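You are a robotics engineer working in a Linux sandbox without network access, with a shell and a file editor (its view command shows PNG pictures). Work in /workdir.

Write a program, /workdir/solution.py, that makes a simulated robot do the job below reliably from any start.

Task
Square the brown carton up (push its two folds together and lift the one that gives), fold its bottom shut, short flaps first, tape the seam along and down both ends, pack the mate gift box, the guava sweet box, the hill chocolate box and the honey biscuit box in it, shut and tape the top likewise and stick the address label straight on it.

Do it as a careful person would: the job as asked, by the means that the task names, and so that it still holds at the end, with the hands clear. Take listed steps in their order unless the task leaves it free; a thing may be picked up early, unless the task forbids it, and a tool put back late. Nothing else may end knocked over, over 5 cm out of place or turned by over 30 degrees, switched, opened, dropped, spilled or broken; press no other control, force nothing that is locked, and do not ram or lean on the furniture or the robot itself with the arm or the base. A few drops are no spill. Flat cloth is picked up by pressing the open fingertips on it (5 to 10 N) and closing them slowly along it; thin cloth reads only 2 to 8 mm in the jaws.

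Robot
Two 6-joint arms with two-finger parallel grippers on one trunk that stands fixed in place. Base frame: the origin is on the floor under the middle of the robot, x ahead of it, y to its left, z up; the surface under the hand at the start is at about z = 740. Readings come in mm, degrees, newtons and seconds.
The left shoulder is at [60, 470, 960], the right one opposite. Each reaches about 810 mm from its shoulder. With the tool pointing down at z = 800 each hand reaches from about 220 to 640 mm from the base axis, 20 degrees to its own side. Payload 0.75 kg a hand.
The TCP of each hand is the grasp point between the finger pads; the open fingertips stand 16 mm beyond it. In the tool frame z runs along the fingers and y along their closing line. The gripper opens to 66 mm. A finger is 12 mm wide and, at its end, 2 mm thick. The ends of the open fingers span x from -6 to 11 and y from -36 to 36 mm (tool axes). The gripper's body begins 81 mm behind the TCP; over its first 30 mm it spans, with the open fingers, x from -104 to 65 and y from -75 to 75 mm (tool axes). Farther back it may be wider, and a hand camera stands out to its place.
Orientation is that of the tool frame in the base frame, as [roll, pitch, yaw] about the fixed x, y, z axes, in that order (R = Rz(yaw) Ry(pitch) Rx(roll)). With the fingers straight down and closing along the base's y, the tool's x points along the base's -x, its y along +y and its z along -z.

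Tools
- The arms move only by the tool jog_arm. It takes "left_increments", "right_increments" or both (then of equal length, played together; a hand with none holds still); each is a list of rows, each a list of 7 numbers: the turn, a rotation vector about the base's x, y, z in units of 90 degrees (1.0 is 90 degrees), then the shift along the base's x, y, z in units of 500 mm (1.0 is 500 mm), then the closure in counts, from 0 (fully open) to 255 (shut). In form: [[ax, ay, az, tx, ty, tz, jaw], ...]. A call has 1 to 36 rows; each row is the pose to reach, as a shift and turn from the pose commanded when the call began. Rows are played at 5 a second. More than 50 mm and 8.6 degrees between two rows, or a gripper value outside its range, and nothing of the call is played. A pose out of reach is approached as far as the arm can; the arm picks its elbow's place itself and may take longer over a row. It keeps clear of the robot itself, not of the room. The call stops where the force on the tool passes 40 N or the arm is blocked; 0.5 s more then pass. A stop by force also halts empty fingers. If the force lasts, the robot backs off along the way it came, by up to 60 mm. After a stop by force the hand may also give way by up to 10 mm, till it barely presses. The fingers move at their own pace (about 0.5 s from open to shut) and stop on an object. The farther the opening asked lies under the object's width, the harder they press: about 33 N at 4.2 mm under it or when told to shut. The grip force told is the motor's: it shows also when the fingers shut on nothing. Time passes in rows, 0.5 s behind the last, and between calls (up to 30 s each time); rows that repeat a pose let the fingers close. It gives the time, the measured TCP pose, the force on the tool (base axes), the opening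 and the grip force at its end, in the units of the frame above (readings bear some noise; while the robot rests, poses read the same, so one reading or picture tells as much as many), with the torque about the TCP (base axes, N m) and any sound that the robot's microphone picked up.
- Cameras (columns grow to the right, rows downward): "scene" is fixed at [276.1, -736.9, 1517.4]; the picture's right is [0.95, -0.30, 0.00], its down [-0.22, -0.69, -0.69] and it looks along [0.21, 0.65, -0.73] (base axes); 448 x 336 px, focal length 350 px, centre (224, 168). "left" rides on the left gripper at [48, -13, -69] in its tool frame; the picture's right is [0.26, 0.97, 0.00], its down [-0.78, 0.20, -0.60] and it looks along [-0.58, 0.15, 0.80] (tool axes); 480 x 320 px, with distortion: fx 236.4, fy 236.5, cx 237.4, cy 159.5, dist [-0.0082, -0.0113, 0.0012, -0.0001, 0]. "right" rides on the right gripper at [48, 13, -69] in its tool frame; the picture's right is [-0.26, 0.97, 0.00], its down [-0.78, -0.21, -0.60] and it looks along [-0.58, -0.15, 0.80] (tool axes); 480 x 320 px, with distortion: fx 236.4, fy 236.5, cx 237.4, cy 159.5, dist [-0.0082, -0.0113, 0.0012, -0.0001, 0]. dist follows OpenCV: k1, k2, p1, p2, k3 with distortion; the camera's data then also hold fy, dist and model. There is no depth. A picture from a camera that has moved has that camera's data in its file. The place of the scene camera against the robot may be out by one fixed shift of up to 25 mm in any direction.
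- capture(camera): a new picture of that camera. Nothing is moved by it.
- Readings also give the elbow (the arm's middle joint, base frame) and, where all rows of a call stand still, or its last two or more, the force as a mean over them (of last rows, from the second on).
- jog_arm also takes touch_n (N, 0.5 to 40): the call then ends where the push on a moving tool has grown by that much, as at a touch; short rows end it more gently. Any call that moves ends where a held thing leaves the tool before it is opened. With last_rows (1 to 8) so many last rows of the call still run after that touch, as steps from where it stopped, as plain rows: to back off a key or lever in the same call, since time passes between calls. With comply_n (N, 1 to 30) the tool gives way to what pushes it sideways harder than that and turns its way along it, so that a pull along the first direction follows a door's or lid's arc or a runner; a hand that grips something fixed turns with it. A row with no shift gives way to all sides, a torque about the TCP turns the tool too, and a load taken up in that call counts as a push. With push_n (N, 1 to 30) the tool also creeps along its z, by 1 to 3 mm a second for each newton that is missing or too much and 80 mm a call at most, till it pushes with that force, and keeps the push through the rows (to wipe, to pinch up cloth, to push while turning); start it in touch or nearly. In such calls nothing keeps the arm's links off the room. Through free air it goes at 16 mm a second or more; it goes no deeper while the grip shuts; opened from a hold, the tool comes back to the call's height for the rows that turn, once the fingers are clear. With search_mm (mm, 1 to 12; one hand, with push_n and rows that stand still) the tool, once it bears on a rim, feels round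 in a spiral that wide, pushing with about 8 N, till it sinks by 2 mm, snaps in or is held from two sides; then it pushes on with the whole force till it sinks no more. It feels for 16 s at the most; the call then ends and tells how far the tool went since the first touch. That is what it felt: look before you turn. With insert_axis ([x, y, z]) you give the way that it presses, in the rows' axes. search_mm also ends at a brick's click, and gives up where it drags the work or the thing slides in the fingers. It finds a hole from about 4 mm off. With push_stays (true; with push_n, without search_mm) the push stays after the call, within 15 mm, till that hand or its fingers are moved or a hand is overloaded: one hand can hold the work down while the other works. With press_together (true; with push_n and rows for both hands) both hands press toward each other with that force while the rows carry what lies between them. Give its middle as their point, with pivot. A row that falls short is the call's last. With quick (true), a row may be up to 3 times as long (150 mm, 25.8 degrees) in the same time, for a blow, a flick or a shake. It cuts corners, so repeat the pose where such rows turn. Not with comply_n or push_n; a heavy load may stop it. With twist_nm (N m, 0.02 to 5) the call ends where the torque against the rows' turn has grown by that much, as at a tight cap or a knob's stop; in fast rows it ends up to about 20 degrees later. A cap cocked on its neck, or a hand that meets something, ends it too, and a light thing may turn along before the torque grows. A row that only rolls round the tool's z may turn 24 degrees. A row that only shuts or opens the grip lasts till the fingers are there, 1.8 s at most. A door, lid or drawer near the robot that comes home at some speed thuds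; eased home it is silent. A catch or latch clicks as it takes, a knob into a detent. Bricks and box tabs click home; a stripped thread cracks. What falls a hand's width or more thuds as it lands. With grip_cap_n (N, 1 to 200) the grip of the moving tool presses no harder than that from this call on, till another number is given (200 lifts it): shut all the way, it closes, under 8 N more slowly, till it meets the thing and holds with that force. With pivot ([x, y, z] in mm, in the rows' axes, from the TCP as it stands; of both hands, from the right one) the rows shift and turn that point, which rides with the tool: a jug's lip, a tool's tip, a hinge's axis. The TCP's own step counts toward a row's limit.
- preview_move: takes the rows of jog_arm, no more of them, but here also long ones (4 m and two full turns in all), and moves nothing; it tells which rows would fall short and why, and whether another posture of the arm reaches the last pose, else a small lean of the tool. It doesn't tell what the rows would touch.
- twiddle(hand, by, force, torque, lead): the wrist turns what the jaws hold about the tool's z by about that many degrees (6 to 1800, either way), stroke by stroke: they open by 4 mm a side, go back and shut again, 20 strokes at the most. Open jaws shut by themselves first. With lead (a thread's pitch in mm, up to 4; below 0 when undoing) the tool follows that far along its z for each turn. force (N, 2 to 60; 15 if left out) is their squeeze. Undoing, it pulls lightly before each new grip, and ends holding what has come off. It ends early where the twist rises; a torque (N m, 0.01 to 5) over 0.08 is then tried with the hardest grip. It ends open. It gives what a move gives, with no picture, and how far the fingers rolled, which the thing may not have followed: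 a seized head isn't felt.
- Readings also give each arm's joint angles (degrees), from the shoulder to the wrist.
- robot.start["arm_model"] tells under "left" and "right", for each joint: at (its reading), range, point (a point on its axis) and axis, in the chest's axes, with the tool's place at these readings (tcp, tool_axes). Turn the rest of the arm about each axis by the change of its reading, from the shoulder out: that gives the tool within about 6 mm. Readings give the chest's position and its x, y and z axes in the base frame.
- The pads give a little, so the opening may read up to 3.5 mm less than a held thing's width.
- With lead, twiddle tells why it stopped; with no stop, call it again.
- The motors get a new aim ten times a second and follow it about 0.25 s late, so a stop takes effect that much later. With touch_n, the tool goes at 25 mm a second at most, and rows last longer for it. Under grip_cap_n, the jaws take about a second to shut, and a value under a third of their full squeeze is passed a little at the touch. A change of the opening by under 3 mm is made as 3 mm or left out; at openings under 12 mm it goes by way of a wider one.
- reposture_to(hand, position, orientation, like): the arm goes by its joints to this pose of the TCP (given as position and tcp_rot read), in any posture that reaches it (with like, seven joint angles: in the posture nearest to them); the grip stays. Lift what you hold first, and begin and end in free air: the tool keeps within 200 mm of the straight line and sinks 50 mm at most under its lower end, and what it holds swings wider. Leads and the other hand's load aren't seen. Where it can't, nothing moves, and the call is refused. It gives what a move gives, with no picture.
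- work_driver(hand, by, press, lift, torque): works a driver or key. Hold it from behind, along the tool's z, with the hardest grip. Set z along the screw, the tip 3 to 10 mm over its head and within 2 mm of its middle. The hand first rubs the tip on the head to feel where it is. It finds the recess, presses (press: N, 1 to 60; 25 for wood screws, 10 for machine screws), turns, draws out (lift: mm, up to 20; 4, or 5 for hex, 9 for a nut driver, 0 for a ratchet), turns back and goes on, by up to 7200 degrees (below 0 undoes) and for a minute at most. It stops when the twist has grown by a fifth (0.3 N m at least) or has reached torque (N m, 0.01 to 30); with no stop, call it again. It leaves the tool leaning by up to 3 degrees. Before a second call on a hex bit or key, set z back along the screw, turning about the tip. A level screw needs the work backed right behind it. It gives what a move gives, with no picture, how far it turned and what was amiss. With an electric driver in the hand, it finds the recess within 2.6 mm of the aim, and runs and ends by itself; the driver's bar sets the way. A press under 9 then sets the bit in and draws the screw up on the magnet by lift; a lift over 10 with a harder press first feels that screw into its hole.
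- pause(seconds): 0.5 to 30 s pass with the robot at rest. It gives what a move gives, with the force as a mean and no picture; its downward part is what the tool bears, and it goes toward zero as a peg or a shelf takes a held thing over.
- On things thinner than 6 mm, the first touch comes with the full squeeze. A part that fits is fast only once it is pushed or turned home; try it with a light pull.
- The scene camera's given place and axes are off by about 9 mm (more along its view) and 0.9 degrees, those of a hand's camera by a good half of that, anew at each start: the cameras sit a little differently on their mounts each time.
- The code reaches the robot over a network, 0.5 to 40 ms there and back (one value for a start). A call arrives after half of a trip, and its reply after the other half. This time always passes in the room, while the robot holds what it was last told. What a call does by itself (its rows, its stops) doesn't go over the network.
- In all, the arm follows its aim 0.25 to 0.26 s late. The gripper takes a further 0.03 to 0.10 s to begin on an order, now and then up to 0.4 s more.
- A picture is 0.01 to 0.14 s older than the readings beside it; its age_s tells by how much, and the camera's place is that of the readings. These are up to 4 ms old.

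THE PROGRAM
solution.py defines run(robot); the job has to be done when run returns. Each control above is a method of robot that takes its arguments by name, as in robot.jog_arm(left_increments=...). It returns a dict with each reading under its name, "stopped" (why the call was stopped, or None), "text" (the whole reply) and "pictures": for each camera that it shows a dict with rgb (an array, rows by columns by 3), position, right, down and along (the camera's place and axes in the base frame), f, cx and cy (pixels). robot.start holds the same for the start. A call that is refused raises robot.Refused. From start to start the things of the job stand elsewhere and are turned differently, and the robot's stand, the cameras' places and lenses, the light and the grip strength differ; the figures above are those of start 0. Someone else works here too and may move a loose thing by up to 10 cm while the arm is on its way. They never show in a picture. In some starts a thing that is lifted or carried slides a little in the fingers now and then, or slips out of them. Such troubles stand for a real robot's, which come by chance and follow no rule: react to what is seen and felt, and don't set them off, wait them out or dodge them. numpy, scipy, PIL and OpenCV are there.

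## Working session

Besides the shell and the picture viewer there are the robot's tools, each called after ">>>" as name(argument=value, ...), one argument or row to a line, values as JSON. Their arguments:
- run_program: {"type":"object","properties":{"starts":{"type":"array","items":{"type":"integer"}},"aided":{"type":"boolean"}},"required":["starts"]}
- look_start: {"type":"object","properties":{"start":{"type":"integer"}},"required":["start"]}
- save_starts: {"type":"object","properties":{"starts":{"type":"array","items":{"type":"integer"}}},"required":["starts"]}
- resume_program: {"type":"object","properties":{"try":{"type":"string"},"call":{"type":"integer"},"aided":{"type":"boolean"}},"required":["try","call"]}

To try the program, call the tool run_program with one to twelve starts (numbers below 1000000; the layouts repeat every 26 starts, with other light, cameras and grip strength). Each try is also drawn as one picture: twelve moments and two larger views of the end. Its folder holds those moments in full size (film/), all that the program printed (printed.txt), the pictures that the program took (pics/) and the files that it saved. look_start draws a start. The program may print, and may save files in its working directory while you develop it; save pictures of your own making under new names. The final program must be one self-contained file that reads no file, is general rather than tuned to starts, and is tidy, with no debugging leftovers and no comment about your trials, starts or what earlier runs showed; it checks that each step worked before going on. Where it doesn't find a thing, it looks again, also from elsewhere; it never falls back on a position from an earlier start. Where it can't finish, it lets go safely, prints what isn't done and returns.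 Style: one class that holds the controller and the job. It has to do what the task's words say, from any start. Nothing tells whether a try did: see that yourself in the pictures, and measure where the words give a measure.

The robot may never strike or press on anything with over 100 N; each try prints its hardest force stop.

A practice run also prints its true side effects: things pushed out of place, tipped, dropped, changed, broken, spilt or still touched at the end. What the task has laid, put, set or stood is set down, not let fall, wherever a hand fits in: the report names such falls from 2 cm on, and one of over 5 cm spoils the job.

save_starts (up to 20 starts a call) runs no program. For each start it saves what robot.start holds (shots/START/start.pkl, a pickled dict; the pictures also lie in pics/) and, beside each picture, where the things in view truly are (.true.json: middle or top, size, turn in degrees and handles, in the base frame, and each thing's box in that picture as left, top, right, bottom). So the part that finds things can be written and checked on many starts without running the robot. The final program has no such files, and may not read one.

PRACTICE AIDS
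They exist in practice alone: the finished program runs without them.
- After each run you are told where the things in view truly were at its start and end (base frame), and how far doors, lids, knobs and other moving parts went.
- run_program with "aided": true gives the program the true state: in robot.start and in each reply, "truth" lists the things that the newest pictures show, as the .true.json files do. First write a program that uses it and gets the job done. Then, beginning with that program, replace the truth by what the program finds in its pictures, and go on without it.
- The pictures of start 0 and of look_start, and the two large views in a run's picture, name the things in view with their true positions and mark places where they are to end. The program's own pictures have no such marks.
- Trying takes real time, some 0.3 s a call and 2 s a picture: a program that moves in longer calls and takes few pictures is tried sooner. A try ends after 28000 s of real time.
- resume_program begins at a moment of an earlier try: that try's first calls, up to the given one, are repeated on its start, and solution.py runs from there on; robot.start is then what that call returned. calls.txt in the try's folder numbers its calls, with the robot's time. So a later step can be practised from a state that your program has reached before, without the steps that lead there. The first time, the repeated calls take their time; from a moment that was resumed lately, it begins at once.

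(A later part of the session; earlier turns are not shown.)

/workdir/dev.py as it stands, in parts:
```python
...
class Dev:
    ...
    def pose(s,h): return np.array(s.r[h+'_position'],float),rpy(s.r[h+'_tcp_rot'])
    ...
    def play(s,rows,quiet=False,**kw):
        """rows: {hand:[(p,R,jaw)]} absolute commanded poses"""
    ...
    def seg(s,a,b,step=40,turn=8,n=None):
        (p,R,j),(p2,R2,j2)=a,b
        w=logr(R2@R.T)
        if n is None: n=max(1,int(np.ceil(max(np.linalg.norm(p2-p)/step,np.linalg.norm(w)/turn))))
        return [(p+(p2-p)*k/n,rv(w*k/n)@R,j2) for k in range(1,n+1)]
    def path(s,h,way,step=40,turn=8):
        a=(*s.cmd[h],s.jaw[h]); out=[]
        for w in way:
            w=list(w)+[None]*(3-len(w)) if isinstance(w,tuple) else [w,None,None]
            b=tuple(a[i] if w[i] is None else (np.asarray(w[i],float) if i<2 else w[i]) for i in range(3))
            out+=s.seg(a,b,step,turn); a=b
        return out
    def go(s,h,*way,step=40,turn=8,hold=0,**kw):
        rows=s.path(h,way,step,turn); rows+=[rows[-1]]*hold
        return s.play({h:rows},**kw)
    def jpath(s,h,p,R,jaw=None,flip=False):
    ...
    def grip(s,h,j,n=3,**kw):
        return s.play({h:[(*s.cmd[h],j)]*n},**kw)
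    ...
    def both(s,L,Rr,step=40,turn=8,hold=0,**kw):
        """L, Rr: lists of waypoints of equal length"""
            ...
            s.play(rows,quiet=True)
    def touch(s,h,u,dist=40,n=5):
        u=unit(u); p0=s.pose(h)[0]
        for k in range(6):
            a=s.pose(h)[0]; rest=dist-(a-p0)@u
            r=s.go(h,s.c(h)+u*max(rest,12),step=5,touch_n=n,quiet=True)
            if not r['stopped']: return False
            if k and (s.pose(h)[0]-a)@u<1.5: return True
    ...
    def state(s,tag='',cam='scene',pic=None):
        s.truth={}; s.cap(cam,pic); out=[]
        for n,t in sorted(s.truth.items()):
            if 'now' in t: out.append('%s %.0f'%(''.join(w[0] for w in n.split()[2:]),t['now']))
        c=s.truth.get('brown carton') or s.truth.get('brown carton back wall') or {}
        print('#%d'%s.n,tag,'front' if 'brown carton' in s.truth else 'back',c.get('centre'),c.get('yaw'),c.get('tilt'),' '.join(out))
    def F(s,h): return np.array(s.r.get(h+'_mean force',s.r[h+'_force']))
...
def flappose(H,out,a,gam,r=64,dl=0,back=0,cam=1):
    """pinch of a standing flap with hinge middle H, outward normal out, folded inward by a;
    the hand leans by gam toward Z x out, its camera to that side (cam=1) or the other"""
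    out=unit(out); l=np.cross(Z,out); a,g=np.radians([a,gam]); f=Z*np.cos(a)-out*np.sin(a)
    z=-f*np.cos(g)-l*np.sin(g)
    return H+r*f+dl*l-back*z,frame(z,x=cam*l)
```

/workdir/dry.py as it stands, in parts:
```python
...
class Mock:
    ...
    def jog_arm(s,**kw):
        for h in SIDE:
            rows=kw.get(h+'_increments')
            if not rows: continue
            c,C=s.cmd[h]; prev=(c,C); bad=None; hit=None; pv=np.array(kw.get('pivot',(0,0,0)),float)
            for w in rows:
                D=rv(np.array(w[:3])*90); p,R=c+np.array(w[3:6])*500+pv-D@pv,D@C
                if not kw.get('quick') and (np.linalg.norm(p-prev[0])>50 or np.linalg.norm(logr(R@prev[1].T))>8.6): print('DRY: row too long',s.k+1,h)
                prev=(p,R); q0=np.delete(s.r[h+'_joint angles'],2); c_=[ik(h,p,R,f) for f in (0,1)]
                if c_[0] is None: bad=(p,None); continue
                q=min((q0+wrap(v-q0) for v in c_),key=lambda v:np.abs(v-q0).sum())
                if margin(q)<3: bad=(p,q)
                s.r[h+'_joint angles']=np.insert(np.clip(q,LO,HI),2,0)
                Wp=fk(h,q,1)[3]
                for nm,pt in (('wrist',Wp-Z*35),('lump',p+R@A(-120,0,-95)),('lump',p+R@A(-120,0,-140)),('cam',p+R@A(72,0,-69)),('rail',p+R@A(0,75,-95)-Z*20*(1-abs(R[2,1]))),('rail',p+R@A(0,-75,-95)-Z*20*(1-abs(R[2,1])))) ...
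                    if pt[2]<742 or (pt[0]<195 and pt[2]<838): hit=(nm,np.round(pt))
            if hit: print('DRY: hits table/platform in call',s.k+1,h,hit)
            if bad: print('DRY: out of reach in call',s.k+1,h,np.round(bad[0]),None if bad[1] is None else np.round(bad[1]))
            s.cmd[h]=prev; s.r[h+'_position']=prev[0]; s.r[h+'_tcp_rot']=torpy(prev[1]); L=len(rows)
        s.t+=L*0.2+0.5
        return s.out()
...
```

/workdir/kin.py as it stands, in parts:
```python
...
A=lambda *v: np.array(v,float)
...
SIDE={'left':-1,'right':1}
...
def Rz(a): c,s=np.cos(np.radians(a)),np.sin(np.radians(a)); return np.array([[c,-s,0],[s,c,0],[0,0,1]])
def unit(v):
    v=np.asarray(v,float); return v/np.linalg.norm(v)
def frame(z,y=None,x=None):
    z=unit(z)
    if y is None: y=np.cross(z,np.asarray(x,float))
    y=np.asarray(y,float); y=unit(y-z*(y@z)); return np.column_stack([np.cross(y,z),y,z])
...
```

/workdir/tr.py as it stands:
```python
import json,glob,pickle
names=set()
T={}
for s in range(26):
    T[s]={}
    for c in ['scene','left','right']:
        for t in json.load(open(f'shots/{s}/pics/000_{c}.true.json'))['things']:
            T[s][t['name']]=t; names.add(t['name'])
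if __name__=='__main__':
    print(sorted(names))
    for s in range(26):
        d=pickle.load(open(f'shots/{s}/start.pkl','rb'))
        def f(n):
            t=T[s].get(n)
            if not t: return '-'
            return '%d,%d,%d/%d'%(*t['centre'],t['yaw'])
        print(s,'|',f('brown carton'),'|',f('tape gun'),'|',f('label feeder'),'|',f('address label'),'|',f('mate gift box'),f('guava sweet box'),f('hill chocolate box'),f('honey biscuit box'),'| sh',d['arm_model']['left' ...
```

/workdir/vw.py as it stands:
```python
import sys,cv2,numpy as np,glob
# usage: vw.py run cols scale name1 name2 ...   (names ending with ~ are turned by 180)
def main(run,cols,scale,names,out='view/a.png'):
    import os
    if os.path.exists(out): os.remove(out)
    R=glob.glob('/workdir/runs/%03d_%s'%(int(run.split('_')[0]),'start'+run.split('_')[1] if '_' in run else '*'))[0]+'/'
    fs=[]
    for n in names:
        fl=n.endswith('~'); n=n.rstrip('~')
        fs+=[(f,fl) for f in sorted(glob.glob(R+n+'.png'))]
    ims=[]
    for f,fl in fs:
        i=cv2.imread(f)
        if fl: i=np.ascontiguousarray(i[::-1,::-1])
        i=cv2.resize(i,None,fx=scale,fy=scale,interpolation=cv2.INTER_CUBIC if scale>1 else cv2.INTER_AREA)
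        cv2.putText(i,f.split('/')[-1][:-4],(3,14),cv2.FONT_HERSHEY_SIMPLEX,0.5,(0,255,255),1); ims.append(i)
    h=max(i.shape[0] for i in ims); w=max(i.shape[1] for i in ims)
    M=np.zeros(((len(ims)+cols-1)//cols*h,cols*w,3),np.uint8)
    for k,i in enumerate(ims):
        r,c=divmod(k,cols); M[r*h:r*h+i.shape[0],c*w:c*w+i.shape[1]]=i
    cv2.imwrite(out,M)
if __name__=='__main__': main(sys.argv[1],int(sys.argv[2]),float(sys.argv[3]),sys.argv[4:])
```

>>> resume_program(
  try="037_start13",
  call=56,
  aided=true,
)

```text
start 13: the program ran to its end; ended at 99 s after 29 calls; force stops 0; side effects: parcel back bottom is still touched; picture: runs/038_start13/film.png
truly, at the start (base frame, mm): brown carton middle [417.0, -67.0, 742.0], turned -90.0 degrees; mate gift box middle [360.0, 134.0, 760.0], turned 50.0 degrees; brown carton inside top [372.0, -67.0, 828.0], turned -90.0 degrees; guava sweet box middle [309.0, 264.0, 757.0], turned -138.0 degrees; hill chocolate box middle [490.0, 172.0, 753.0], turned -16.0 degrees; honey biscuit box middle [434.0, 314.0, 760.0], turned -30.0 degrees; address label middle [613.0, 115.0, 815.0], turned -76.0 degrees; brown carton left bottom flap middle [327.0, -31.0, 749.0], turned to 0.0 degrees (shut 90.0, open 0.0); brown carton front bottom flap middle [323.0, -66.0, 742.0], turned to 0.0 degrees (shut 90.0, open 0.0); brown carton left wall middle [417.0, -32.0, 749.0], turned to 2.0 degrees (shut 90.0, open 0.0); brown carton left top flap middle [507.0, -32.0, 749.0], turned to 0.0 degrees (shut 90.0, open 0.0); brown carton back bottom flap middle [322.0, -236.0, 752.0], turned to 0.0 degrees (shut 90.0, open 0.0); brown carton front top flap middle [510.0, -68.0, 742.0], turned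 to 0.0 degrees (shut 90.0, open 0.0); brown carton back wall middle [416.0, -237.0, 752.0], turned to 178.0 degrees (shut 90.0, open 0.0); brown carton back top flap middle [509.0, -237.0, 752.0], turned to 0.0 degrees (shut 90.0, open 0.0); label feeder middle [638.0, 121.0, 777.0], turned -76.0 degrees
truly, at the end (base frame, mm): brown carton middle [265.0, -159.0, 889.0], turned -44.0 degrees; mate gift box middle [360.0, 134.0, 760.0], turned 50.0 degrees; guava sweet box middle [309.0, 264.0, 757.0], turned -138.0 degrees; hill chocolate box middle [490.0, 172.0, 753.0], turned -16.0 degrees; honey biscuit box middle [434.0, 314.0, 760.0], turned -30.0 degrees; address label middle [613.0, 115.0, 815.0], turned -76.0 degrees; brown carton back bottom flap middle [432.0, -84.0, 971.0], turned to -5.8 degrees (shut 90.0, open 0.0); brown carton right bottom flap middle [431.0, -192.0, 973.0], turned to 17.9 degrees (shut 90.0, open 0.0); brown carton left bottom flap middle [261.0, -35.0, 970.0], turned to -0.0 degrees (shut 90.0, open 0.0); brown carton back wall middle [425.0, -94.0, 878.0], turned to 114.7 degrees (shut 90.0, open 0.0); brown carton front bottom flap middle [268.0, -152.0, 982.0], turned to -1.1 degrees (shut 90.0, open 0.0); brown carton left wall middle [258.0, -42.0, 881.0], turned to 65.3 degrees (shut 90.0, open 0.0); brown carton back top flap middle [419.0, -103.0, 785.0], turned to 5.2 degrees (shut 90.0, open 0.0); brown carton left top flap middle [254.0, -48.0, 791.0], turned to 0.1 degrees (shut 90.0, open 0.0); brown carton right top flap middle [429.0, -219.0, 797.0], turned to -1.4 degrees (shut 90.0, open 0.0); label feeder middle [638.0, 121.0, 777.0], turned -76.0 degrees
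truly, parts that move: brown carton left bottom flap turns from 90 (shut) to 0 (open) degrees: 0 at the start, 0 to 0 on the way, -0 at the end; brown carton front bottom flap turns from 90 (shut) to 0 (open) degrees: 0 at the start, -4.4 to 0 on the way, -1.1 at the end; brown carton left wall turns from 90 (shut) to 0 (open) degrees: 2 at the start, 2 to 86 on the way, 65.3 at the end; brown carton left top flap turns from 90 (shut) to 0 (open) degrees: 0 at the start, 0 to 0.1 on the way, 0.1 at the end; brown carton back bottom flap turns from 90 (shut) to 0 (open) degrees: 0 at the start, -8 to 2.3 on the way, -5.8 at the end; brown carton front top flap turns from 90 (shut) to 0 (open) degrees: 0 at the start, 0 to 1.5 on the way, 1.5 at the end; brown carton back wall turns from 90 (shut) to 0 (open) degrees: 178 at the start, 94 to 178 on the way, 114.7 at the end; brown carton back top flap turns from 90 (shut) to 0 (open) degrees: 0 at the start, -1.3 to 17.8 on the way, 5.2 at the end
#59  l p [375.7 -41.3 986.7] e [ 3.   3.3 -4.3] [3.2 1.  1.1] F [-2.3  5.   1.2] w 3.5 q [  62   30   66  -13   54 -157]
#60 l front [268.0, -170.0, 877.0] -47.0 90 bbf -1 btf 0 bw 107 fbf 0 lbf -0 ltf -0 lw 73 rbf -0 rw 73
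#64 out front [274.0, -173.0, 883.0] -44.0 92 bbf -7 btf -1 bw 108 fbf 0 lbf -0 ltf -0 lw 72 rbf -0 rtf -0
#67  r p [ 448.7 -209.   986.7] e [ 4.6 -3.  -0.3] [0.9 0.4 0.1] F [ 0.7 -1.3  2.5] w 2.8 q [34 15 84  0 70  6]
#68 r front [268.0, -171.0, 895.0] -44.0 97 bbf -3 btf 1 bw 110 fbf 0 lbf -0 ltf 0 lw 70 rbf -1 rtf -0
#69  r p [ 460.9 -225.9  986.7] e [ 1.2  0.5 -0.3] [ 1.3  0.9 -0. ] F [-3.3 -2.2  1.6] w 2.8 q [ 30  16  83   4  71 -16]
#70 sq front [295.0, -210.0, 895.0] -44.0 96 bbf -3 btf 2 bw 94 fbf 0 lbf -0 ltf 0 lw 86 rbf -1 rtf -0 rw 86
#71  r p [ 453.1 -215.2  983.5] e [ 5.2 -0.5 -1.3] [1.3 1.2 0.4] F [5.7 1.4 3.7] w 2.8 q [ 38  14  87 -13  67  -5]
#72 15 front [295.0, -208.0, 892.0] -43.0 96 bbf -4 btf 6 bw 95 fbf 0 lbf -0 ltf 0 lw 85 rbf 12 rtf -0 rw 85
#73  r p [ 442.1 -205.8  979.2] e [ 5.1 -2.1  0.8] [1.5 1.3 0.3] F [ 2.3 -0.8  2.4] w 2.8 q [ 46  15  91 -30  66   9]
#74 30 front [290.0, -205.0, 892.0] -44.0 96 bbf -4 btf 5 bw 97 fbf 0 lbf -0 ltf 0 lw 83 rbf 25 rtf -0 rw 83
#75  r p [ 432.8 -195.6  970.6] e [ 5.1 -1.2  2.3] [1.1 1.2 0.7] F [2.4 1.2 4.7] w 2.8 q [ 54  18  94 -48  70  22]
#76 45 front [287.0, -202.0, 892.0] -43.0 96 bbf -4 btf 4 bw 98 fbf 0 lbf -0 ltf 0 lw 82 rbf 40 rtf -0 rw 82
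#78  r p [ 415.2 -185.4  973.5] e [  2.5  -1.5 -11.2] [-0.1  1.4  0.4] F [ 2.  -0.2 -3.7] w 66.0 q [38 14 90  2 67 -8]
#79 open front [268.0, -175.0, 894.0] -44.0 97 bbf -4 btf 2 bw 109 fbf 0 ftf 2 lbf -0 lw 71 rbf 18 rtf -0
#80  r p [ 414.5 -179.5  954. ] e [ 21.4 -15.2  13.3] [ 1.4 -1.5 -1.6] F [ 5.5 -5.  13.1] w 66.0 q [39 13 94  1 59 -5]
#81 90 front [263.0, -154.0, 883.0] -44.0 93 bbf -7 btf 11 bw 116 fbf -2 lbf -0 lw 64 rbf 19 rtf -3 rw 64
#82  r p [ 421.5 -179.   937.9] e [18.7 -5.  34.6] [ 3.2 -2.7 -1.8] F [ 0.  -5.9 39.3] w 66.0 q [38 14 97  2 54 -6]
#83 135 front [265.0, -151.0, 881.0] -41.0 92 bbf -8 btf 18 bw 118 fbf -4 lbf -0 lw 62 rbf 20 rtf -7 rw 62
#84  r p [ 398.2 -164.5 1049.5] e [  3.4   1.5 -13.3] [0.1 1.9 0.7] F [ 1.   0.3 -3.7] w 66.0 q [41 12 77  2 81 -4]
#85 up front [265.0, -159.0, 889.0] -44.0 95 bbf -6 btf 5 bw 115 fbf -1 ftf 2 lbf -0 ltf 0 lw 65 rbf 18
```

```bash
cd /workdir; cat > solution.py <<'E'
import sys; sys.path.insert(0,'/workdir')
from dev import *
c=A(365,-65,0); l=Y; n=X
def wipe(h,a,w=66,r=50,dz=0,tau=0,yaw=0,back=0,dn=15):
    """outer fingertip on a short flap; w: opening"""
    out=-SIDE[h]*l; a,tau=np.radians([a,tau]); f=Z*np.cos(a)-out*np.sin(a); nn=out*np.cos(a)+Z*np.sin(a)
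    z=-Z*np.cos(tau)-out*np.sin(tau); z=z*np.cos(0.17)+n*np.sin(0.17); R=Rz(yaw)@frame(z,x=-n); y=R[:,1]*np.sign(R[:,1]@out)
    return (c+Z*(923+dz)+122*out+dn*(Rz(yaw)@n)+r*f+2*nn-w/2*y-R@A(0,0,16+back),R,255*(1-w/66) if w>4 else 255)
def run(robot):
    d=Dev(robot,(31,52))
    B=c+87*n-25*l+Z*927
    hold=lambda dz,**k: flappose(B+Z*dz,n,0,-20,dl=-10,cam=-1,**k)
    d.go('right',hold(25),step=20,turn=6,hold=2,quiet=True)
    d.go('right',hold(0),step=8,hold=2); d.state('down')
    d.grip('right',0,3,quiet=True); d.go('right',hold(0,back=50),quiet=True)
    op=lambda h,**k: (*wipe(h,0,3.5,yaw=-17,**k)[:2],0)
    d.play({h:d.jpath(h,*op(h,back=55)) for h in SIDE},quiet=True)
    d.both(*[[op(h)] for h in SIDE],step=15,quiet=True)
    d.both(*[[wipe(h,0,3.5,yaw=-17)] for h in SIDE],hold=3); d.state('pinch',pic='a1')
    d.both(*[[wipe(h,0,3.5,yaw=2)] for h in SIDE],turn=4,hold=1); d.state('sq',pic='a2')
    for k,seq in enumerate([((8,14),(16,24),(24,34)),((36,46),(48,58),(60,66)),((75,66),(90,66)),((105,66),(120,66),(135,66))]):
        d.both(*[[wipe(h,a,w,tau=a/9) for a,w in seq] for h in SIDE],step=6,hold=1); d.state('%d'%seq[-1][0],pic='a%d'%(k+3))
        if max(np.linalg.norm(d.F(h)) for h in SIDE)>25: return
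    d.both(*[[wipe(h,100,dz=130,tau=15)] for h in SIDE],step=25,quiet=True); d.state('up',pic='a7')
E
python3 dry.py 13 31 52
```

```text
DRY: out of reach in call 20 left [ 377.  -20. 1070.] [57. 43. 23. -0. 96. 58.]
calls 21 time 24 pics 8
```

```bash
cd /workdir; sed -i "s/wipe(h,100,dz=130,tau=15)/wipe(h,100,dz=120,tau=28)/" solution.py; python3 dry.py 13 31 52
```

```text
calls 21 time 24 pics 8
```

>>> resume_program(
  try="031_start13",
  call=52,
  aided=true,
)

```text
start 13: the program ran to its end; ended at 84 s after 21 calls; force stops 1, the hardest at 40 N; side effects: none; picture: runs/039_start13/film.png
truly, at the start (base frame, mm): brown carton middle [417.0, -67.0, 742.0], turned -90.0 degrees; mate gift box middle [360.0, 134.0, 760.0], turned 50.0 degrees; brown carton inside top [372.0, -67.0, 828.0], turned -90.0 degrees; guava sweet box middle [309.0, 264.0, 757.0], turned -138.0 degrees; hill chocolate box middle [490.0, 172.0, 753.0], turned -16.0 degrees; honey biscuit box middle [434.0, 314.0, 760.0], turned -30.0 degrees; address label middle [613.0, 115.0, 815.0], turned -76.0 degrees; brown carton left bottom flap middle [327.0, -31.0, 749.0], turned to 0.0 degrees (shut 90.0, open 0.0); brown carton front bottom flap middle [323.0, -66.0, 742.0], turned to 0.0 degrees (shut 90.0, open 0.0); brown carton left wall middle [417.0, -32.0, 749.0], turned to 2.0 degrees (shut 90.0, open 0.0); brown carton left top flap middle [507.0, -32.0, 749.0], turned to 0.0 degrees (shut 90.0, open 0.0); brown carton back bottom flap middle [322.0, -236.0, 752.0], turned to 0.0 degrees (shut 90.0, open 0.0); brown carton front top flap middle [510.0, -68.0, 742.0], turned to 0.0 degrees (shut 90.0, open 0.0); brown carton back wall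 middle [416.0, -237.0, 752.0], turned to 178.0 degrees (shut 90.0, open 0.0); brown carton back top flap middle [509.0, -237.0, 752.0], turned to 0.0 degrees (shut 90.0, open 0.0); label feeder middle [638.0, 121.0, 777.0], turned -76.0 degrees
truly, at the end (base frame, mm): brown carton middle [250.0, -78.0, 876.0], turned -97.0 degrees; mate gift box middle [360.0, 134.0, 760.0], turned 50.0 degrees; brown carton inside top [336.0, -88.0, 921.0], turned -97.0 degrees; guava sweet box middle [309.0, 264.0, 757.0], turned -138.0 degrees; hill chocolate box middle [490.0, 172.0, 753.0], turned -16.0 degrees; honey biscuit box middle [434.0, 314.0, 760.0], turned -30.0 degrees; address label middle [613.0, 115.0, 815.0], turned -76.0 degrees; brown carton back bottom flap middle [414.0, -135.0, 970.0], turned to -0.3 degrees (shut 90.0, open 0.0); brown carton left bottom flap middle [347.0, 14.0, 966.0], turned to 0.3 degrees (shut 90.0, open 0.0); brown carton front bottom flap middle [250.0, -78.0, 970.0], turned to 0.0 degrees (shut 90.0, open 0.0); brown carton right bottom flap middle [316.0, -227.0, 966.0], turned to -0.1 degrees (shut 90.0, open 0.0); brown carton left wall middle [347.0, 15.0, 876.0], turned to 77.6 degrees (shut 90.0, open 0.0); brown carton back wall middle [414.0, -135.0, 876.0], turned to 102.4 degrees (shut 90.0, open 0.0); brown carton right wall middle [317.0, -227.0, 876.0], turned to 77.6 degrees (shut 90.0, open 0.0); brown carton left top flap middle [347.0, 15.0, 787.0], turned to -0.0 degrees (shut 90.0, open 0.0); brown carton back top flap middle [415.0, -135.0, 783.0], turned to -1.3 degrees (shut 90.0, open 0.0)
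truly, parts that move: brown carton left bottom flap turns from 90 (shut) to 0 (open) degrees: 0 at the start, -1.4 to 1.5 on the way, 0.3 at the end; brown carton front bottom flap turns from 90 (shut) to 0 (open) degrees: 0 at the start, 0 to 0 on the way, 0 at the end; brown carton left wall turns from 90 (shut) to 0 (open) degrees: 2 at the start, 2 to 97.9 on the way, 77.6 at the end; brown carton left top flap turns from 90 (shut) to 0 (open) degrees: 0 at the start, 0 to 0 on the way, -0 at the end; brown carton back bottom flap turns from 90 (shut) to 0 (open) degrees: 0 at the start, -3.3 to 0 on the way, -0.3 at the end; brown carton front top flap turns from 90 (shut) to 0 (open) degrees: 0 at the start, 0 to 0 on the way, 0 at the end; brown carton back wall turns from 90 (shut) to 0 (open) degrees: 178 at the start, 82.1 to 178 on the way, 102.4 at the end; brown carton back top flap turns from 90 (shut) to 0 (open) degrees: 0 at the start, -2.2 to 0.6 on the way, -1.3 at the end
#54  r p [456.9 -99.  995.8] e [4.9 1.  4.8] [1.  1.3 0.5] F [3.5 1.1 9.7] w 2.5 q [ 37  30  62  18  77 -56]
#55 down front [289.0, -41.0, 877.0] -91.0 90 bbf -1 btf 0 bw 107 fbf 0 lbf -0 ltf -0 lw 73 rbf -0 rw 73
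#60  l p [373.7  49.5 990.5] e [-2.5 -4.2  1.7] [-0.8 -0.3 -1. ] F [-2.   1.8  0.8] w 2.5 q [55 28 64 -6 80 38]
#60  r p [ 377.7 -186.   990.4] e [0.4 4.9 1.6] [ 0.8 -0.8  0.9] F [0.1 1.2 2.5] w 0.0 q [46 10 91 -9 73 64]
#61 pinch front [263.0, -40.0, 876.0] -100.0 90 bbf -0 bw 97 fbf 0 lbf 1 ltf -0 lw 83 rbf -2 rtf -0 rw 83
#62  l p [372.   52.8 989.9] e [-5.3 -4.9  1.1] [-0.4 -0.5 -1.8] F [-5.1  6.5  0.1] w 2.8 q [56 30 62 -8 83 57]
#62  r p [ 377.6 -178.6  984.7] e [ 0.4  8.2 -4.1] [ 0.5 -0.3  0.9] F [4.9 7.1 2.2] w 0.0 q [46 10 92 -7 70 44]
#63 sq front [261.0, -64.0, 876.0] -99.0 90 bbf -0 bw 82 fbf 0 lbf 0 ltf -0 lw 98 rbf -8 rtf -0 rw 98
#64  l p [379.9  24.4 984. ] e [ 2.6  2.2 -2. ] [ 0.1 -0.5 -0.5] F [-6.4 10.8 -3. ] w 34.0 q [57 35 53 -7 84 57]
#64  r p [ 378.1 -153.7  982.6] e [ 0.8 -1.5 -3.4] [ 0.2 -0.4  0.4] F [-3.7 -5.6 -1.2] w 33.8 q [47 13 89 -6 69 49]
#65 24 front [262.0, -63.0, 876.0] -98.0 90 bbf -0 bw 94 fbf 0 lbf -1 ltf -0 lw 86 rbf -2 rtf -0 rw 86
#66  l p [398.4   4.4 967.7] e [21.1 20.6 -1.5] [ 1.7 -0.9  2. ] F [-6.  22.6 -0.2] w 66.0 q [56 41 46 -6 83 59]
#66  r p [ 396.9 -137.6  966.2] e [ 19.6 -23.8  -3. ] [-1.2 -0.7 -2.4] F [ -2.5 -17.    0.6] w 65.8 q [46 17 87 -5 66 51]
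#67 60 front [262.0, -63.0, 876.0] -98.0 90 bbf -0 btf 0 bw 95 fbf 0 lbf 0 ltf -0 lw 85 rbf -2 rw 85
#68  l p [405.2  -3.1 951.6] e [27.9 19.7  5.3] [ 0.1 -1.4  2.6] F [4.8 8.1 8.8] w 66.0 q [55 39 52 -4 74 59]
#68  r p [ 403.7 -134.   952.7] e [ 26.4 -26.8   6.4] [-1.  -1.9 -2.7] F [  3.8 -11.9  15.1] w 65.8 q [46 17 90 -3 59 50]
#69 90 front [262.0, -65.0, 878.0] -98.0 90 bbf -0 btf 1 bw 96 fbf 0 lbf 0 ltf -0 lw 84 rbf 2 rw 84
  STOP stopped in row 8 (right hand): the force on the tool passed its limit at 40 N (the readings are from after the stop); the commanded pose is now the measured one
#70  l p [399.    2.1 948.8] e [0. 0. 0.] [0. 0. 0.] F [-6.2  9.4 -2.8] w 66.0 q [55 34 62 -3 65 59]
#70  r p [ 397.6 -108.5  966.2] e [0. 0. 0.] [0. 0. 0.] F [-1.6 -3.4  1.6] w 65.8 q [47 14 93  1 50 46]
#71 135 front [255.0, -62.0, 876.0] -98.0 90 bbf -0 btf -2 bw 96 fbf 0 lbf -1 ltf -0 lw 84 rbf 10 rw 84
#73 up front [250.0, -78.0, 876.0] -97.0 90 bbf -0 btf -1 bw 102 fbf 0 lbf 0 ltf -0 lw 78 rbf -0 rw 78
```

```bash
cd /workdir; python3 vw.py 39 3 1.2 a1 a2 a3 a4 a5 a7; grep -h '"brown carton"' -A3 runs/039_start13/pics/*.json | head; ls runs/039_start13/pics
```

```text
068_scene.json
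068_scene.png
071_scene.json
071_scene.png
078_scene.json
078_scene.png
080_scene.json
080_scene.png
082_scene.json
082_scene.png
084_scene.json
084_scene.png
086_scene.json
086_scene.png
088_scene.json
088_scene.png
090_scene.json
090_scene.png
```

View /workdir/view/a.png

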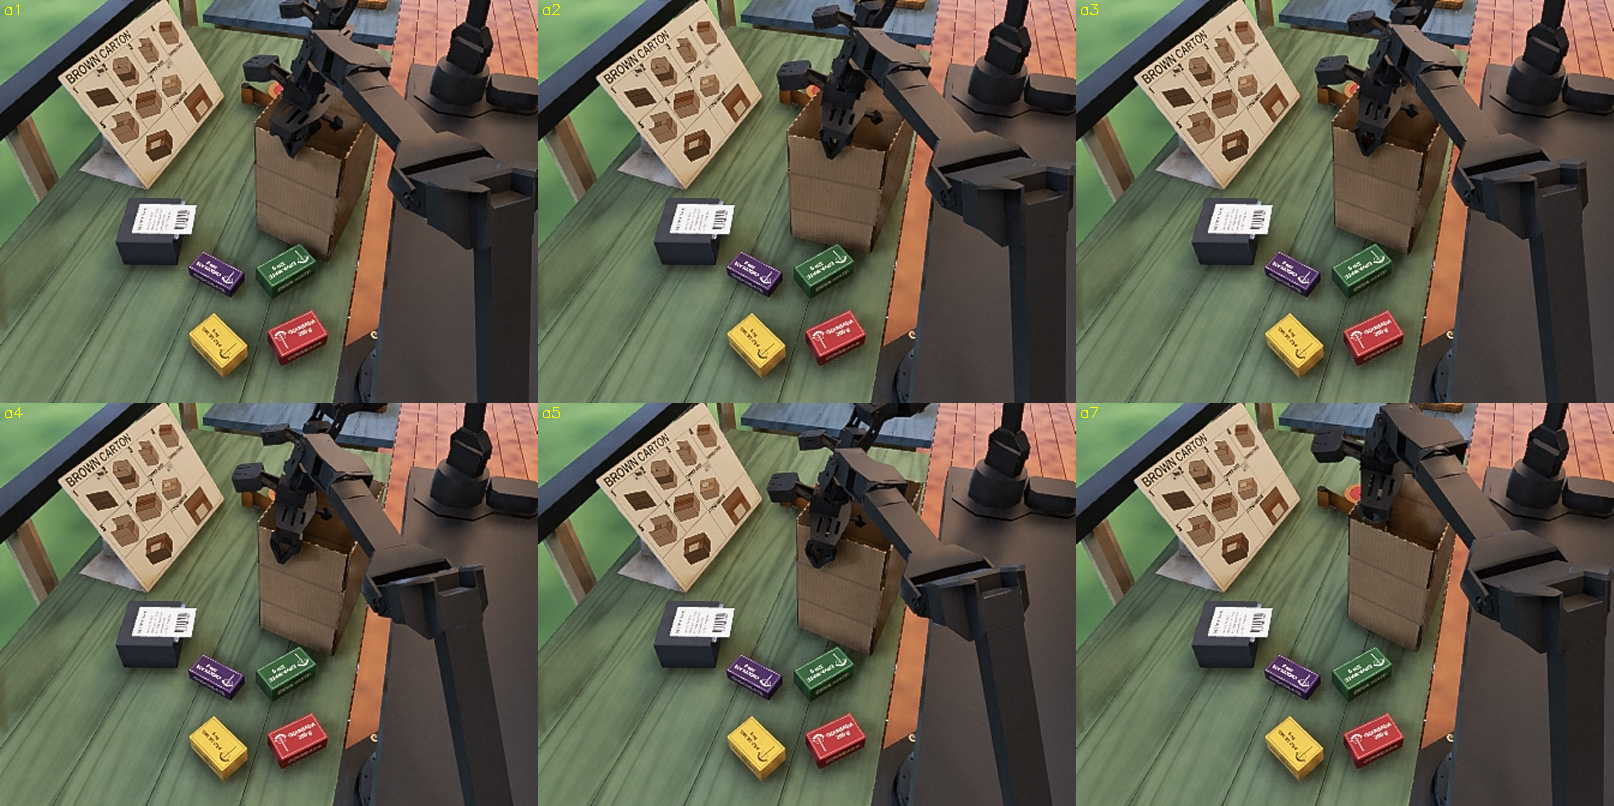

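```bash
cd /workdir; cat >> dev.py <<'E'
def standing(d):
    """centre, long axis (right->left), cross direction (front->back) of the standing carton from the truth"""
    P={}
    for k in ('left','right','front','back'):
        t=d.truth.get('brown carton' if k=='front' else 'brown carton %s wall'%k)
        if t: P[k]=A(*t['centre'][:2],0); continue
        for e in ('bottom','top'):
            t=d.truth.get('brown carton %s %s flap'%(k,e))
            if t: P[k]=A(*t['pivot'][:2],0)
    c=np.mean([(P[a]+P[b])/2 for a,b in (('left','right'),('front','back')) if a in P and b in P],0)
    l=unit(P['left']-c if 'left' in P else c-P['right']); w=unit(P['back']-c if 'back' in P else c-P['front'])
    return c,l,w
E
cat > solution.py <<'E'
import sys; sys.path.insert(0,'/workdir')
from dev import *
def wipe(h,c,l,n,a,w=66,r=50,dz=0,tau=0,back=0,dn=15):
    """outer fingertip on a short flap; w: opening"""
    out=-SIDE[h]*np.cross(Z,n); a,tau=np.radians([a,tau]); f=Z*np.cos(a)-out*np.sin(a); nn=out*np.cos(a)+Z*np.sin(a)
    z=-Z*np.cos(tau)-out*np.sin(tau); z=z*np.cos(0.17)+n*np.sin(0.17); R=frame(z,x=-n); y=R[:,1]*np.sign(R[:,1]@out)
    return (c+Z*(923+dz)-SIDE[h]*122*l+dn*n+r*f+2*nn-w/2*y-R@A(0,0,16+back),R,255*(1-w/66) if w>4 else 255)
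def run(robot):
    d=Dev(robot,(39,55))
    B=A(452,-90,927)
    d.grip('right',0,3,quiet=True); d.go('right',flappose(B,X,0,-28,dl=-10,cam=-1,back=90),quiet=True)
    d.state('free'); c,l,n=standing(d) if d.n>0 and 'brown carton back wall' in d.truth and d.truth['brown carton back wall']['centre'][2]>800 else (A(365,-65,0),Y,Rz(-17)@X); print(c,l,n)
    op=lambda h,**k: (*wipe(h,c,l,n,0,3.5,**k)[:2],0)
    d.play({h:d.jpath(h,*op(h,back=85,tau=15)) for h in SIDE},quiet=True)
    d.both(*[[op(h,back=45,tau=8),op(h)] for h in SIDE],step=15,quiet=True); d.state('in')
    d.both(*[[wipe(h,c,l,n,0,3.5)] for h in SIDE],hold=3); d.state('pinch',pic='a1')
    if min(d.r[h+'_grip_width'] for h in SIDE)<1: return
    n=Rz(2)@np.cross(l,Z)
    d.both(*[[wipe(h,c,l,n,0,3.5)] for h in SIDE],turn=4,hold=1); d.state('sq',pic='a2')
    for k,seq in enumerate([((8,14),(16,24),(24,34)),((36,46),(48,58),(60,66)),((75,66),(90,66)),((105,66),(120,66),(135,66))]):
        d.both(*[[wipe(h,c,l,n,a,w,tau=a/9) for a,w in seq] for h in SIDE],step=6,hold=1); d.state('%d'%seq[-1][0],pic='a%d'%(k+3))
        if max(np.linalg.norm(d.F(h)) for h in SIDE)>20: return
    d.both(*[[wipe(h,c,l,n,100,dz=120,tau=28)] for h in SIDE],step=25,quiet=True); d.state('up',pic='a7')
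E
python3 dry.py 13 39 55
```

```text
calls 8 time 9 pics 3
```

```bash
cd /workdir; sed -i "s/s.cmd\[h\]=prev; s.r\[h+'_position'\]/s.r[h+'_grip_width']=max(3,66*(1-w[6]\/255)); s.cmd[h]=prev; s.r[h+'_position']/" dry.py; python3 dry.py 13 39 55
```

```text
calls 20 time 21 pics 9
```

>>> resume_program(
  try="039_start13",
  call=55,
  aided=true,
)

```text
start 13: the program ran to its end; ended at 79 s after 14 calls; force stops 0; side effects: parcel left bottom is still touched; parcel right bottom is still touched; picture: runs/040_start13/film.png
truly, at the start (base frame, mm): brown carton middle [417.0, -67.0, 742.0], turned -90.0 degrees; mate gift box middle [360.0, 134.0, 760.0], turned 50.0 degrees; brown carton inside top [372.0, -67.0, 828.0], turned -90.0 degrees; guava sweet box middle [309.0, 264.0, 757.0], turned -138.0 degrees; hill chocolate box middle [490.0, 172.0, 753.0], turned -16.0 degrees; honey biscuit box middle [434.0, 314.0, 760.0], turned -30.0 degrees; address label middle [613.0, 115.0, 815.0], turned -76.0 degrees; brown carton left bottom flap middle [327.0, -31.0, 749.0], turned to 0.0 degrees (shut 90.0, open 0.0); brown carton front bottom flap middle [323.0, -66.0, 742.0], turned to 0.0 degrees (shut 90.0, open 0.0); brown carton left wall middle [417.0, -32.0, 749.0], turned to 2.0 degrees (shut 90.0, open 0.0); brown carton left top flap middle [507.0, -32.0, 749.0], turned to 0.0 degrees (shut 90.0, open 0.0); brown carton back bottom flap middle [322.0, -236.0, 752.0], turned to 0.0 degrees (shut 90.0, open 0.0); brown carton front top flap middle [510.0, -68.0, 742.0], turned to 0.0 degrees (shut 90.0, open 0.0); brown carton back wall middle [416.0, -237.0, 752.0], turned to 178.0 degrees (shut 90.0, open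 0.0); brown carton back top flap middle [509.0, -237.0, 752.0], turned to 0.0 degrees (shut 90.0, open 0.0); label feeder middle [638.0, 121.0, 777.0], turned -76.0 degrees
truly, at the end (base frame, mm): brown carton middle [302.0, -59.0, 876.0], turned -91.0 degrees; mate gift box middle [360.0, 134.0, 760.0], turned 50.0 degrees; brown carton inside top [389.0, -61.0, 921.0], turned -91.0 degrees; guava sweet box middle [309.0, 264.0, 757.0], turned -138.0 degrees; hill chocolate box middle [490.0, 172.0, 753.0], turned -16.0 degrees; honey biscuit box middle [434.0, 314.0, 760.0], turned -30.0 degrees; address label middle [613.0, 115.0, 815.0], turned -76.0 degrees; brown carton right bottom flap middle [387.0, -161.0, 958.0], turned to 35.7 degrees (shut 90.0, open 0.0); brown carton left bottom flap middle [390.0, 32.0, 958.0], turned to 36.3 degrees (shut 90.0, open 0.0); brown carton back bottom flap middle [476.0, -70.0, 970.0], turned to -1.2 degrees (shut 90.0, open 0.0); brown carton right wall middle [385.0, -187.0, 876.0], turned to 87.7 degrees (shut 90.0, open 0.0); brown carton left wall middle [392.0, 57.0, 876.0], turned to 87.7 degrees (shut 90.0, open 0.0); brown carton front bottom flap middle [302.0, -59.0, 970.0], turned to 0.0 degrees (shut 90.0, open 0.0); brown carton back wall middle [475.0, -70.0, 876.0], turned to 92.3 degrees (shut 90.0, open 0.0); brown carton left top flap middle [391.0, 57.0, 786.0], turned to -0.0 degrees (shut 90.0, open 0.0); brown carton back top flap middle [468.0, -70.0, 782.0], turned to 8.4 degrees (shut 90.0, open 0.0)
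truly, parts that move: brown carton left bottom flap turns from 90 (shut) to 0 (open) degrees: 0 at the start, 0 to 36.3 on the way, 36.3 at the end; brown carton front bottom flap turns from 90 (shut) to 0 (open) degrees: 0 at the start, 0 to 0 on the way, 0 at the end; brown carton left wall turns from 90 (shut) to 0 (open) degrees: 2 at the start, 2 to 89.9 on the way, 87.7 at the end; brown carton left top flap turns from 90 (shut) to 0 (open) degrees: 0 at the start, 0 to 0 on the way, -0 at the end; brown carton back bottom flap turns from 90 (shut) to 0 (open) degrees: 0 at the start, -3.3 to 0 on the way, -1.2 at the end; brown carton front top flap turns from 90 (shut) to 0 (open) degrees: 0 at the start, 0 to 0 on the way, 0 at the end; brown carton back wall turns from 90 (shut) to 0 (open) degrees: 178 at the start, 90.1 to 178 on the way, 92.3 at the end; brown carton back top flap turns from 90 (shut) to 0 (open) degrees: 0 at the start, 0 to 8.4 on the way, 8.4 at the end
#58 free front [288.0, -41.0, 876.0] -91.0 90 bbf -1 btf 0 bw 107 fbf 0 lbf -0 ltf -0 lw 73 rbf -0 rw 73
[371.2 -67.5   0. ] [0. 1. 0.] [ 1.  -0.3  0. ]
#61 in front [288.0, -41.0, 876.0] -91.0 90 bbf -1 bw 107 fbf 0 lbf -0 ltf -0 lw 73 rbf -0 rtf -0 rw 73
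#62  l p [386.5  50.3 986.9] e [-0.3 -0.6 -1.9] [-0.5  0.  -0.5] F [-3.3  4.9 -0.3] w 2.5 q [54 30 61 -5 81 36]
#62  r p [ 379.3 -192.6  987.3] e [ 0.2  0.8 -1.5] [ 0.3 -0.5  0.5] F [-4.2 -4.5 -0.6] w 2.5 q [45 10 92 -9 73 64]
#63 pinch front [289.0, -38.0, 877.0] -91.0 90 bbf -1 bw 107 fbf 0 lbf 1 ltf -0 lw 73 rbf -1 rtf -0 rw 73
#64  l p [388.4  56.8 986.4] e [ 1.1  2.1 -2.4] [ 0.2 -0.2 -0.7] F [-6.5 10.6  0. ] w 2.8 q [55 31 59 -8 84 54]
#64  r p [ 382.8 -186.1  987.4] e [ 3.   3.5 -1.4] [ 0.5 -0.7  0.6] F [4.9 3.9 5.4] w 2.5 q [44 10 92 -7 70 46]
#65 sq front [286.0, -59.0, 877.0] -91.0 90 bbf -1 bw 90 fbf 0 lbf 2 ltf -0 lw 90 rbf -0 rtf -0 rw 90
#66  l p [395.8  28.9 985.1] e [ 8.4  9.2 -0.9] [ 0.8 -0.7  0.4] F [-4.1 12.1  1.1] w 35.2 q [55 37 49 -8 86 56]
#66  r p [ 385.7 -164.5  984.4] e [ 6.1 -9.9 -1.6] [-0.2 -0.4 -0.3] F [-4.3 -9.5  1.6] w 35.0 q [46 12 89 -6 70 47]
#67 24 front [292.0, -60.0, 876.0] -91.0 90 bbf -1 btf 2 bw 92 fbf 0 lbf 13 ltf -0 lw 88 rbf 12 rw 88
#68  l p [408.7   1.7 974.4] e [21.1 20.5  5.2] [ 1.2 -1.3  1.9] F [-6.7 22.5  5.2] w 66.0 q [56 43 41 -6 86 58]
#68  r p [ 398.3 -138.4  973.2] e [ 18.8 -22.3   4. ] [-0.8 -1.2 -2.2] F [ -5.2 -19.7   7.1] w 66.0 q [46 16 86 -5 66 50]
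#69 60 front [302.0, -59.0, 876.0] -91.0 90 bbf -1 btf 8 bw 92 fbf 0 lbf 36 ltf -0 lw 88 rbf 36 rw 88
```

```bash
cd /workdir; python3 - <<'E'
s=open('dev.py').read()
s=s.replace("    def touch(s,h,u","""    def follow(s,ways,off=None,gain=0.7,cap=45,fmax=32,step=8,turn=5,log=False):
        \"\"\"ways {h:[(p,R,jaw)]}: one call a waypoint, the command led by the lag that was read\"\"\"
        off=off or {h:np.zeros(3) for h in ways}
        for k in range(len(next(iter(ways.values())))):
            b={h:(v[k][0]+off[h],v[k][1],v[k][2] if len(v[k])>2 else s.jaw[h]) for h,v in ways.items()}
            n=max(len(s.seg((*s.cmd[h],0),b[h],step,turn)) for h in b)
            r=s.play({h:s.seg((*s.cmd[h],s.jaw[h]),b[h],n=n) for h in b},quiet=True)
            for h,v in ways.items():
                e=v[k][0]-s.pose(h)[0]; o=off[h]+gain*e; off[h]=o*min(1,cap/np.linalg.norm(o+1e-9))
                if log: print('   #%d'%s.n,h[0],'miss',-e,'off',off[h],'F',s.F(h))
            if r['stopped'] or max(np.linalg.norm(s.F(h)) for h in ways)>fmax: print('   follow ended'); return None
        return off
    def touch(s,h,u""")
open('dev.py','w').write(s)
E
cat > solution.py <<'E'
import sys; sys.path.insert(0,'/workdir')
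from dev import *
def wipe(h,c,l,n,a,w=66,r=66,dz=0,tau=0,back=0,dn=15):
    """outer fingertip on a short flap; w: opening"""
    out=-SIDE[h]*np.cross(Z,n); a,tau=np.radians([a,tau]); f=Z*np.cos(a)-out*np.sin(a); nn=out*np.cos(a)+Z*np.sin(a)
    z=-Z*np.cos(tau)-out*np.sin(tau); z=z*np.cos(0.17)+n*np.sin(0.17); R=frame(z,x=-n); y=R[:,1]*np.sign(R[:,1]@out)
    return (c+Z*(923+dz)-SIDE[h]*122*l+dn*n+r*f+2*nn-w/2*y-R@A(0,0,16+back),R,255*(1-w/66) if w>4 else 255)
def run(robot):
    d=Dev(robot,(40,58))
    c,l,n=A(371.2,-67.5,0),Rz(-1)@Y,Rz(-18)@X
    op=lambda h,**k: (*wipe(h,c,l,n,0,3.5,**k)[:2],0)
    d.play({h:d.jpath(h,*op(h,back=70,tau=15)) for h in SIDE},quiet=True)
    d.both(*[[op(h,back=35,tau=8),op(h)] for h in SIDE],step=15,quiet=True)
    d.both(*[[wipe(h,c,l,n,0,3.5)] for h in SIDE],hold=3,quiet=True)
    n=Rz(2)@np.cross(l,Z)
    d.both(*[[wipe(h,c,l,n,0,3.5)] for h in SIDE],turn=4,hold=1,quiet=True); d.state('sq')
    off=None
    for k,seq in enumerate([((8,12),(16,18),(24,24)),((34,30),(46,36),(60,40)),((75,40),(90,40)),((102,40),(114,40),(124,40))]):
        off=d.follow({h:[wipe(h,c,l,n,a,w,tau=min(a/5,15),r=66-max(0,a-90)/4) for a,w in seq] for h in SIDE},off,log=k>0); d.state('%d'%seq[-1][0],pic='a%d'%(k+3))
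        if not off: return
    d.both(*[[wipe(h,c,l,n,100,40,dz=125,tau=28)] for h in SIDE],step=25,quiet=True); d.state('up',pic='a7')
E
python3 dry.py 13 40 58
```

```text
calls 22 time 20 pics 6
```

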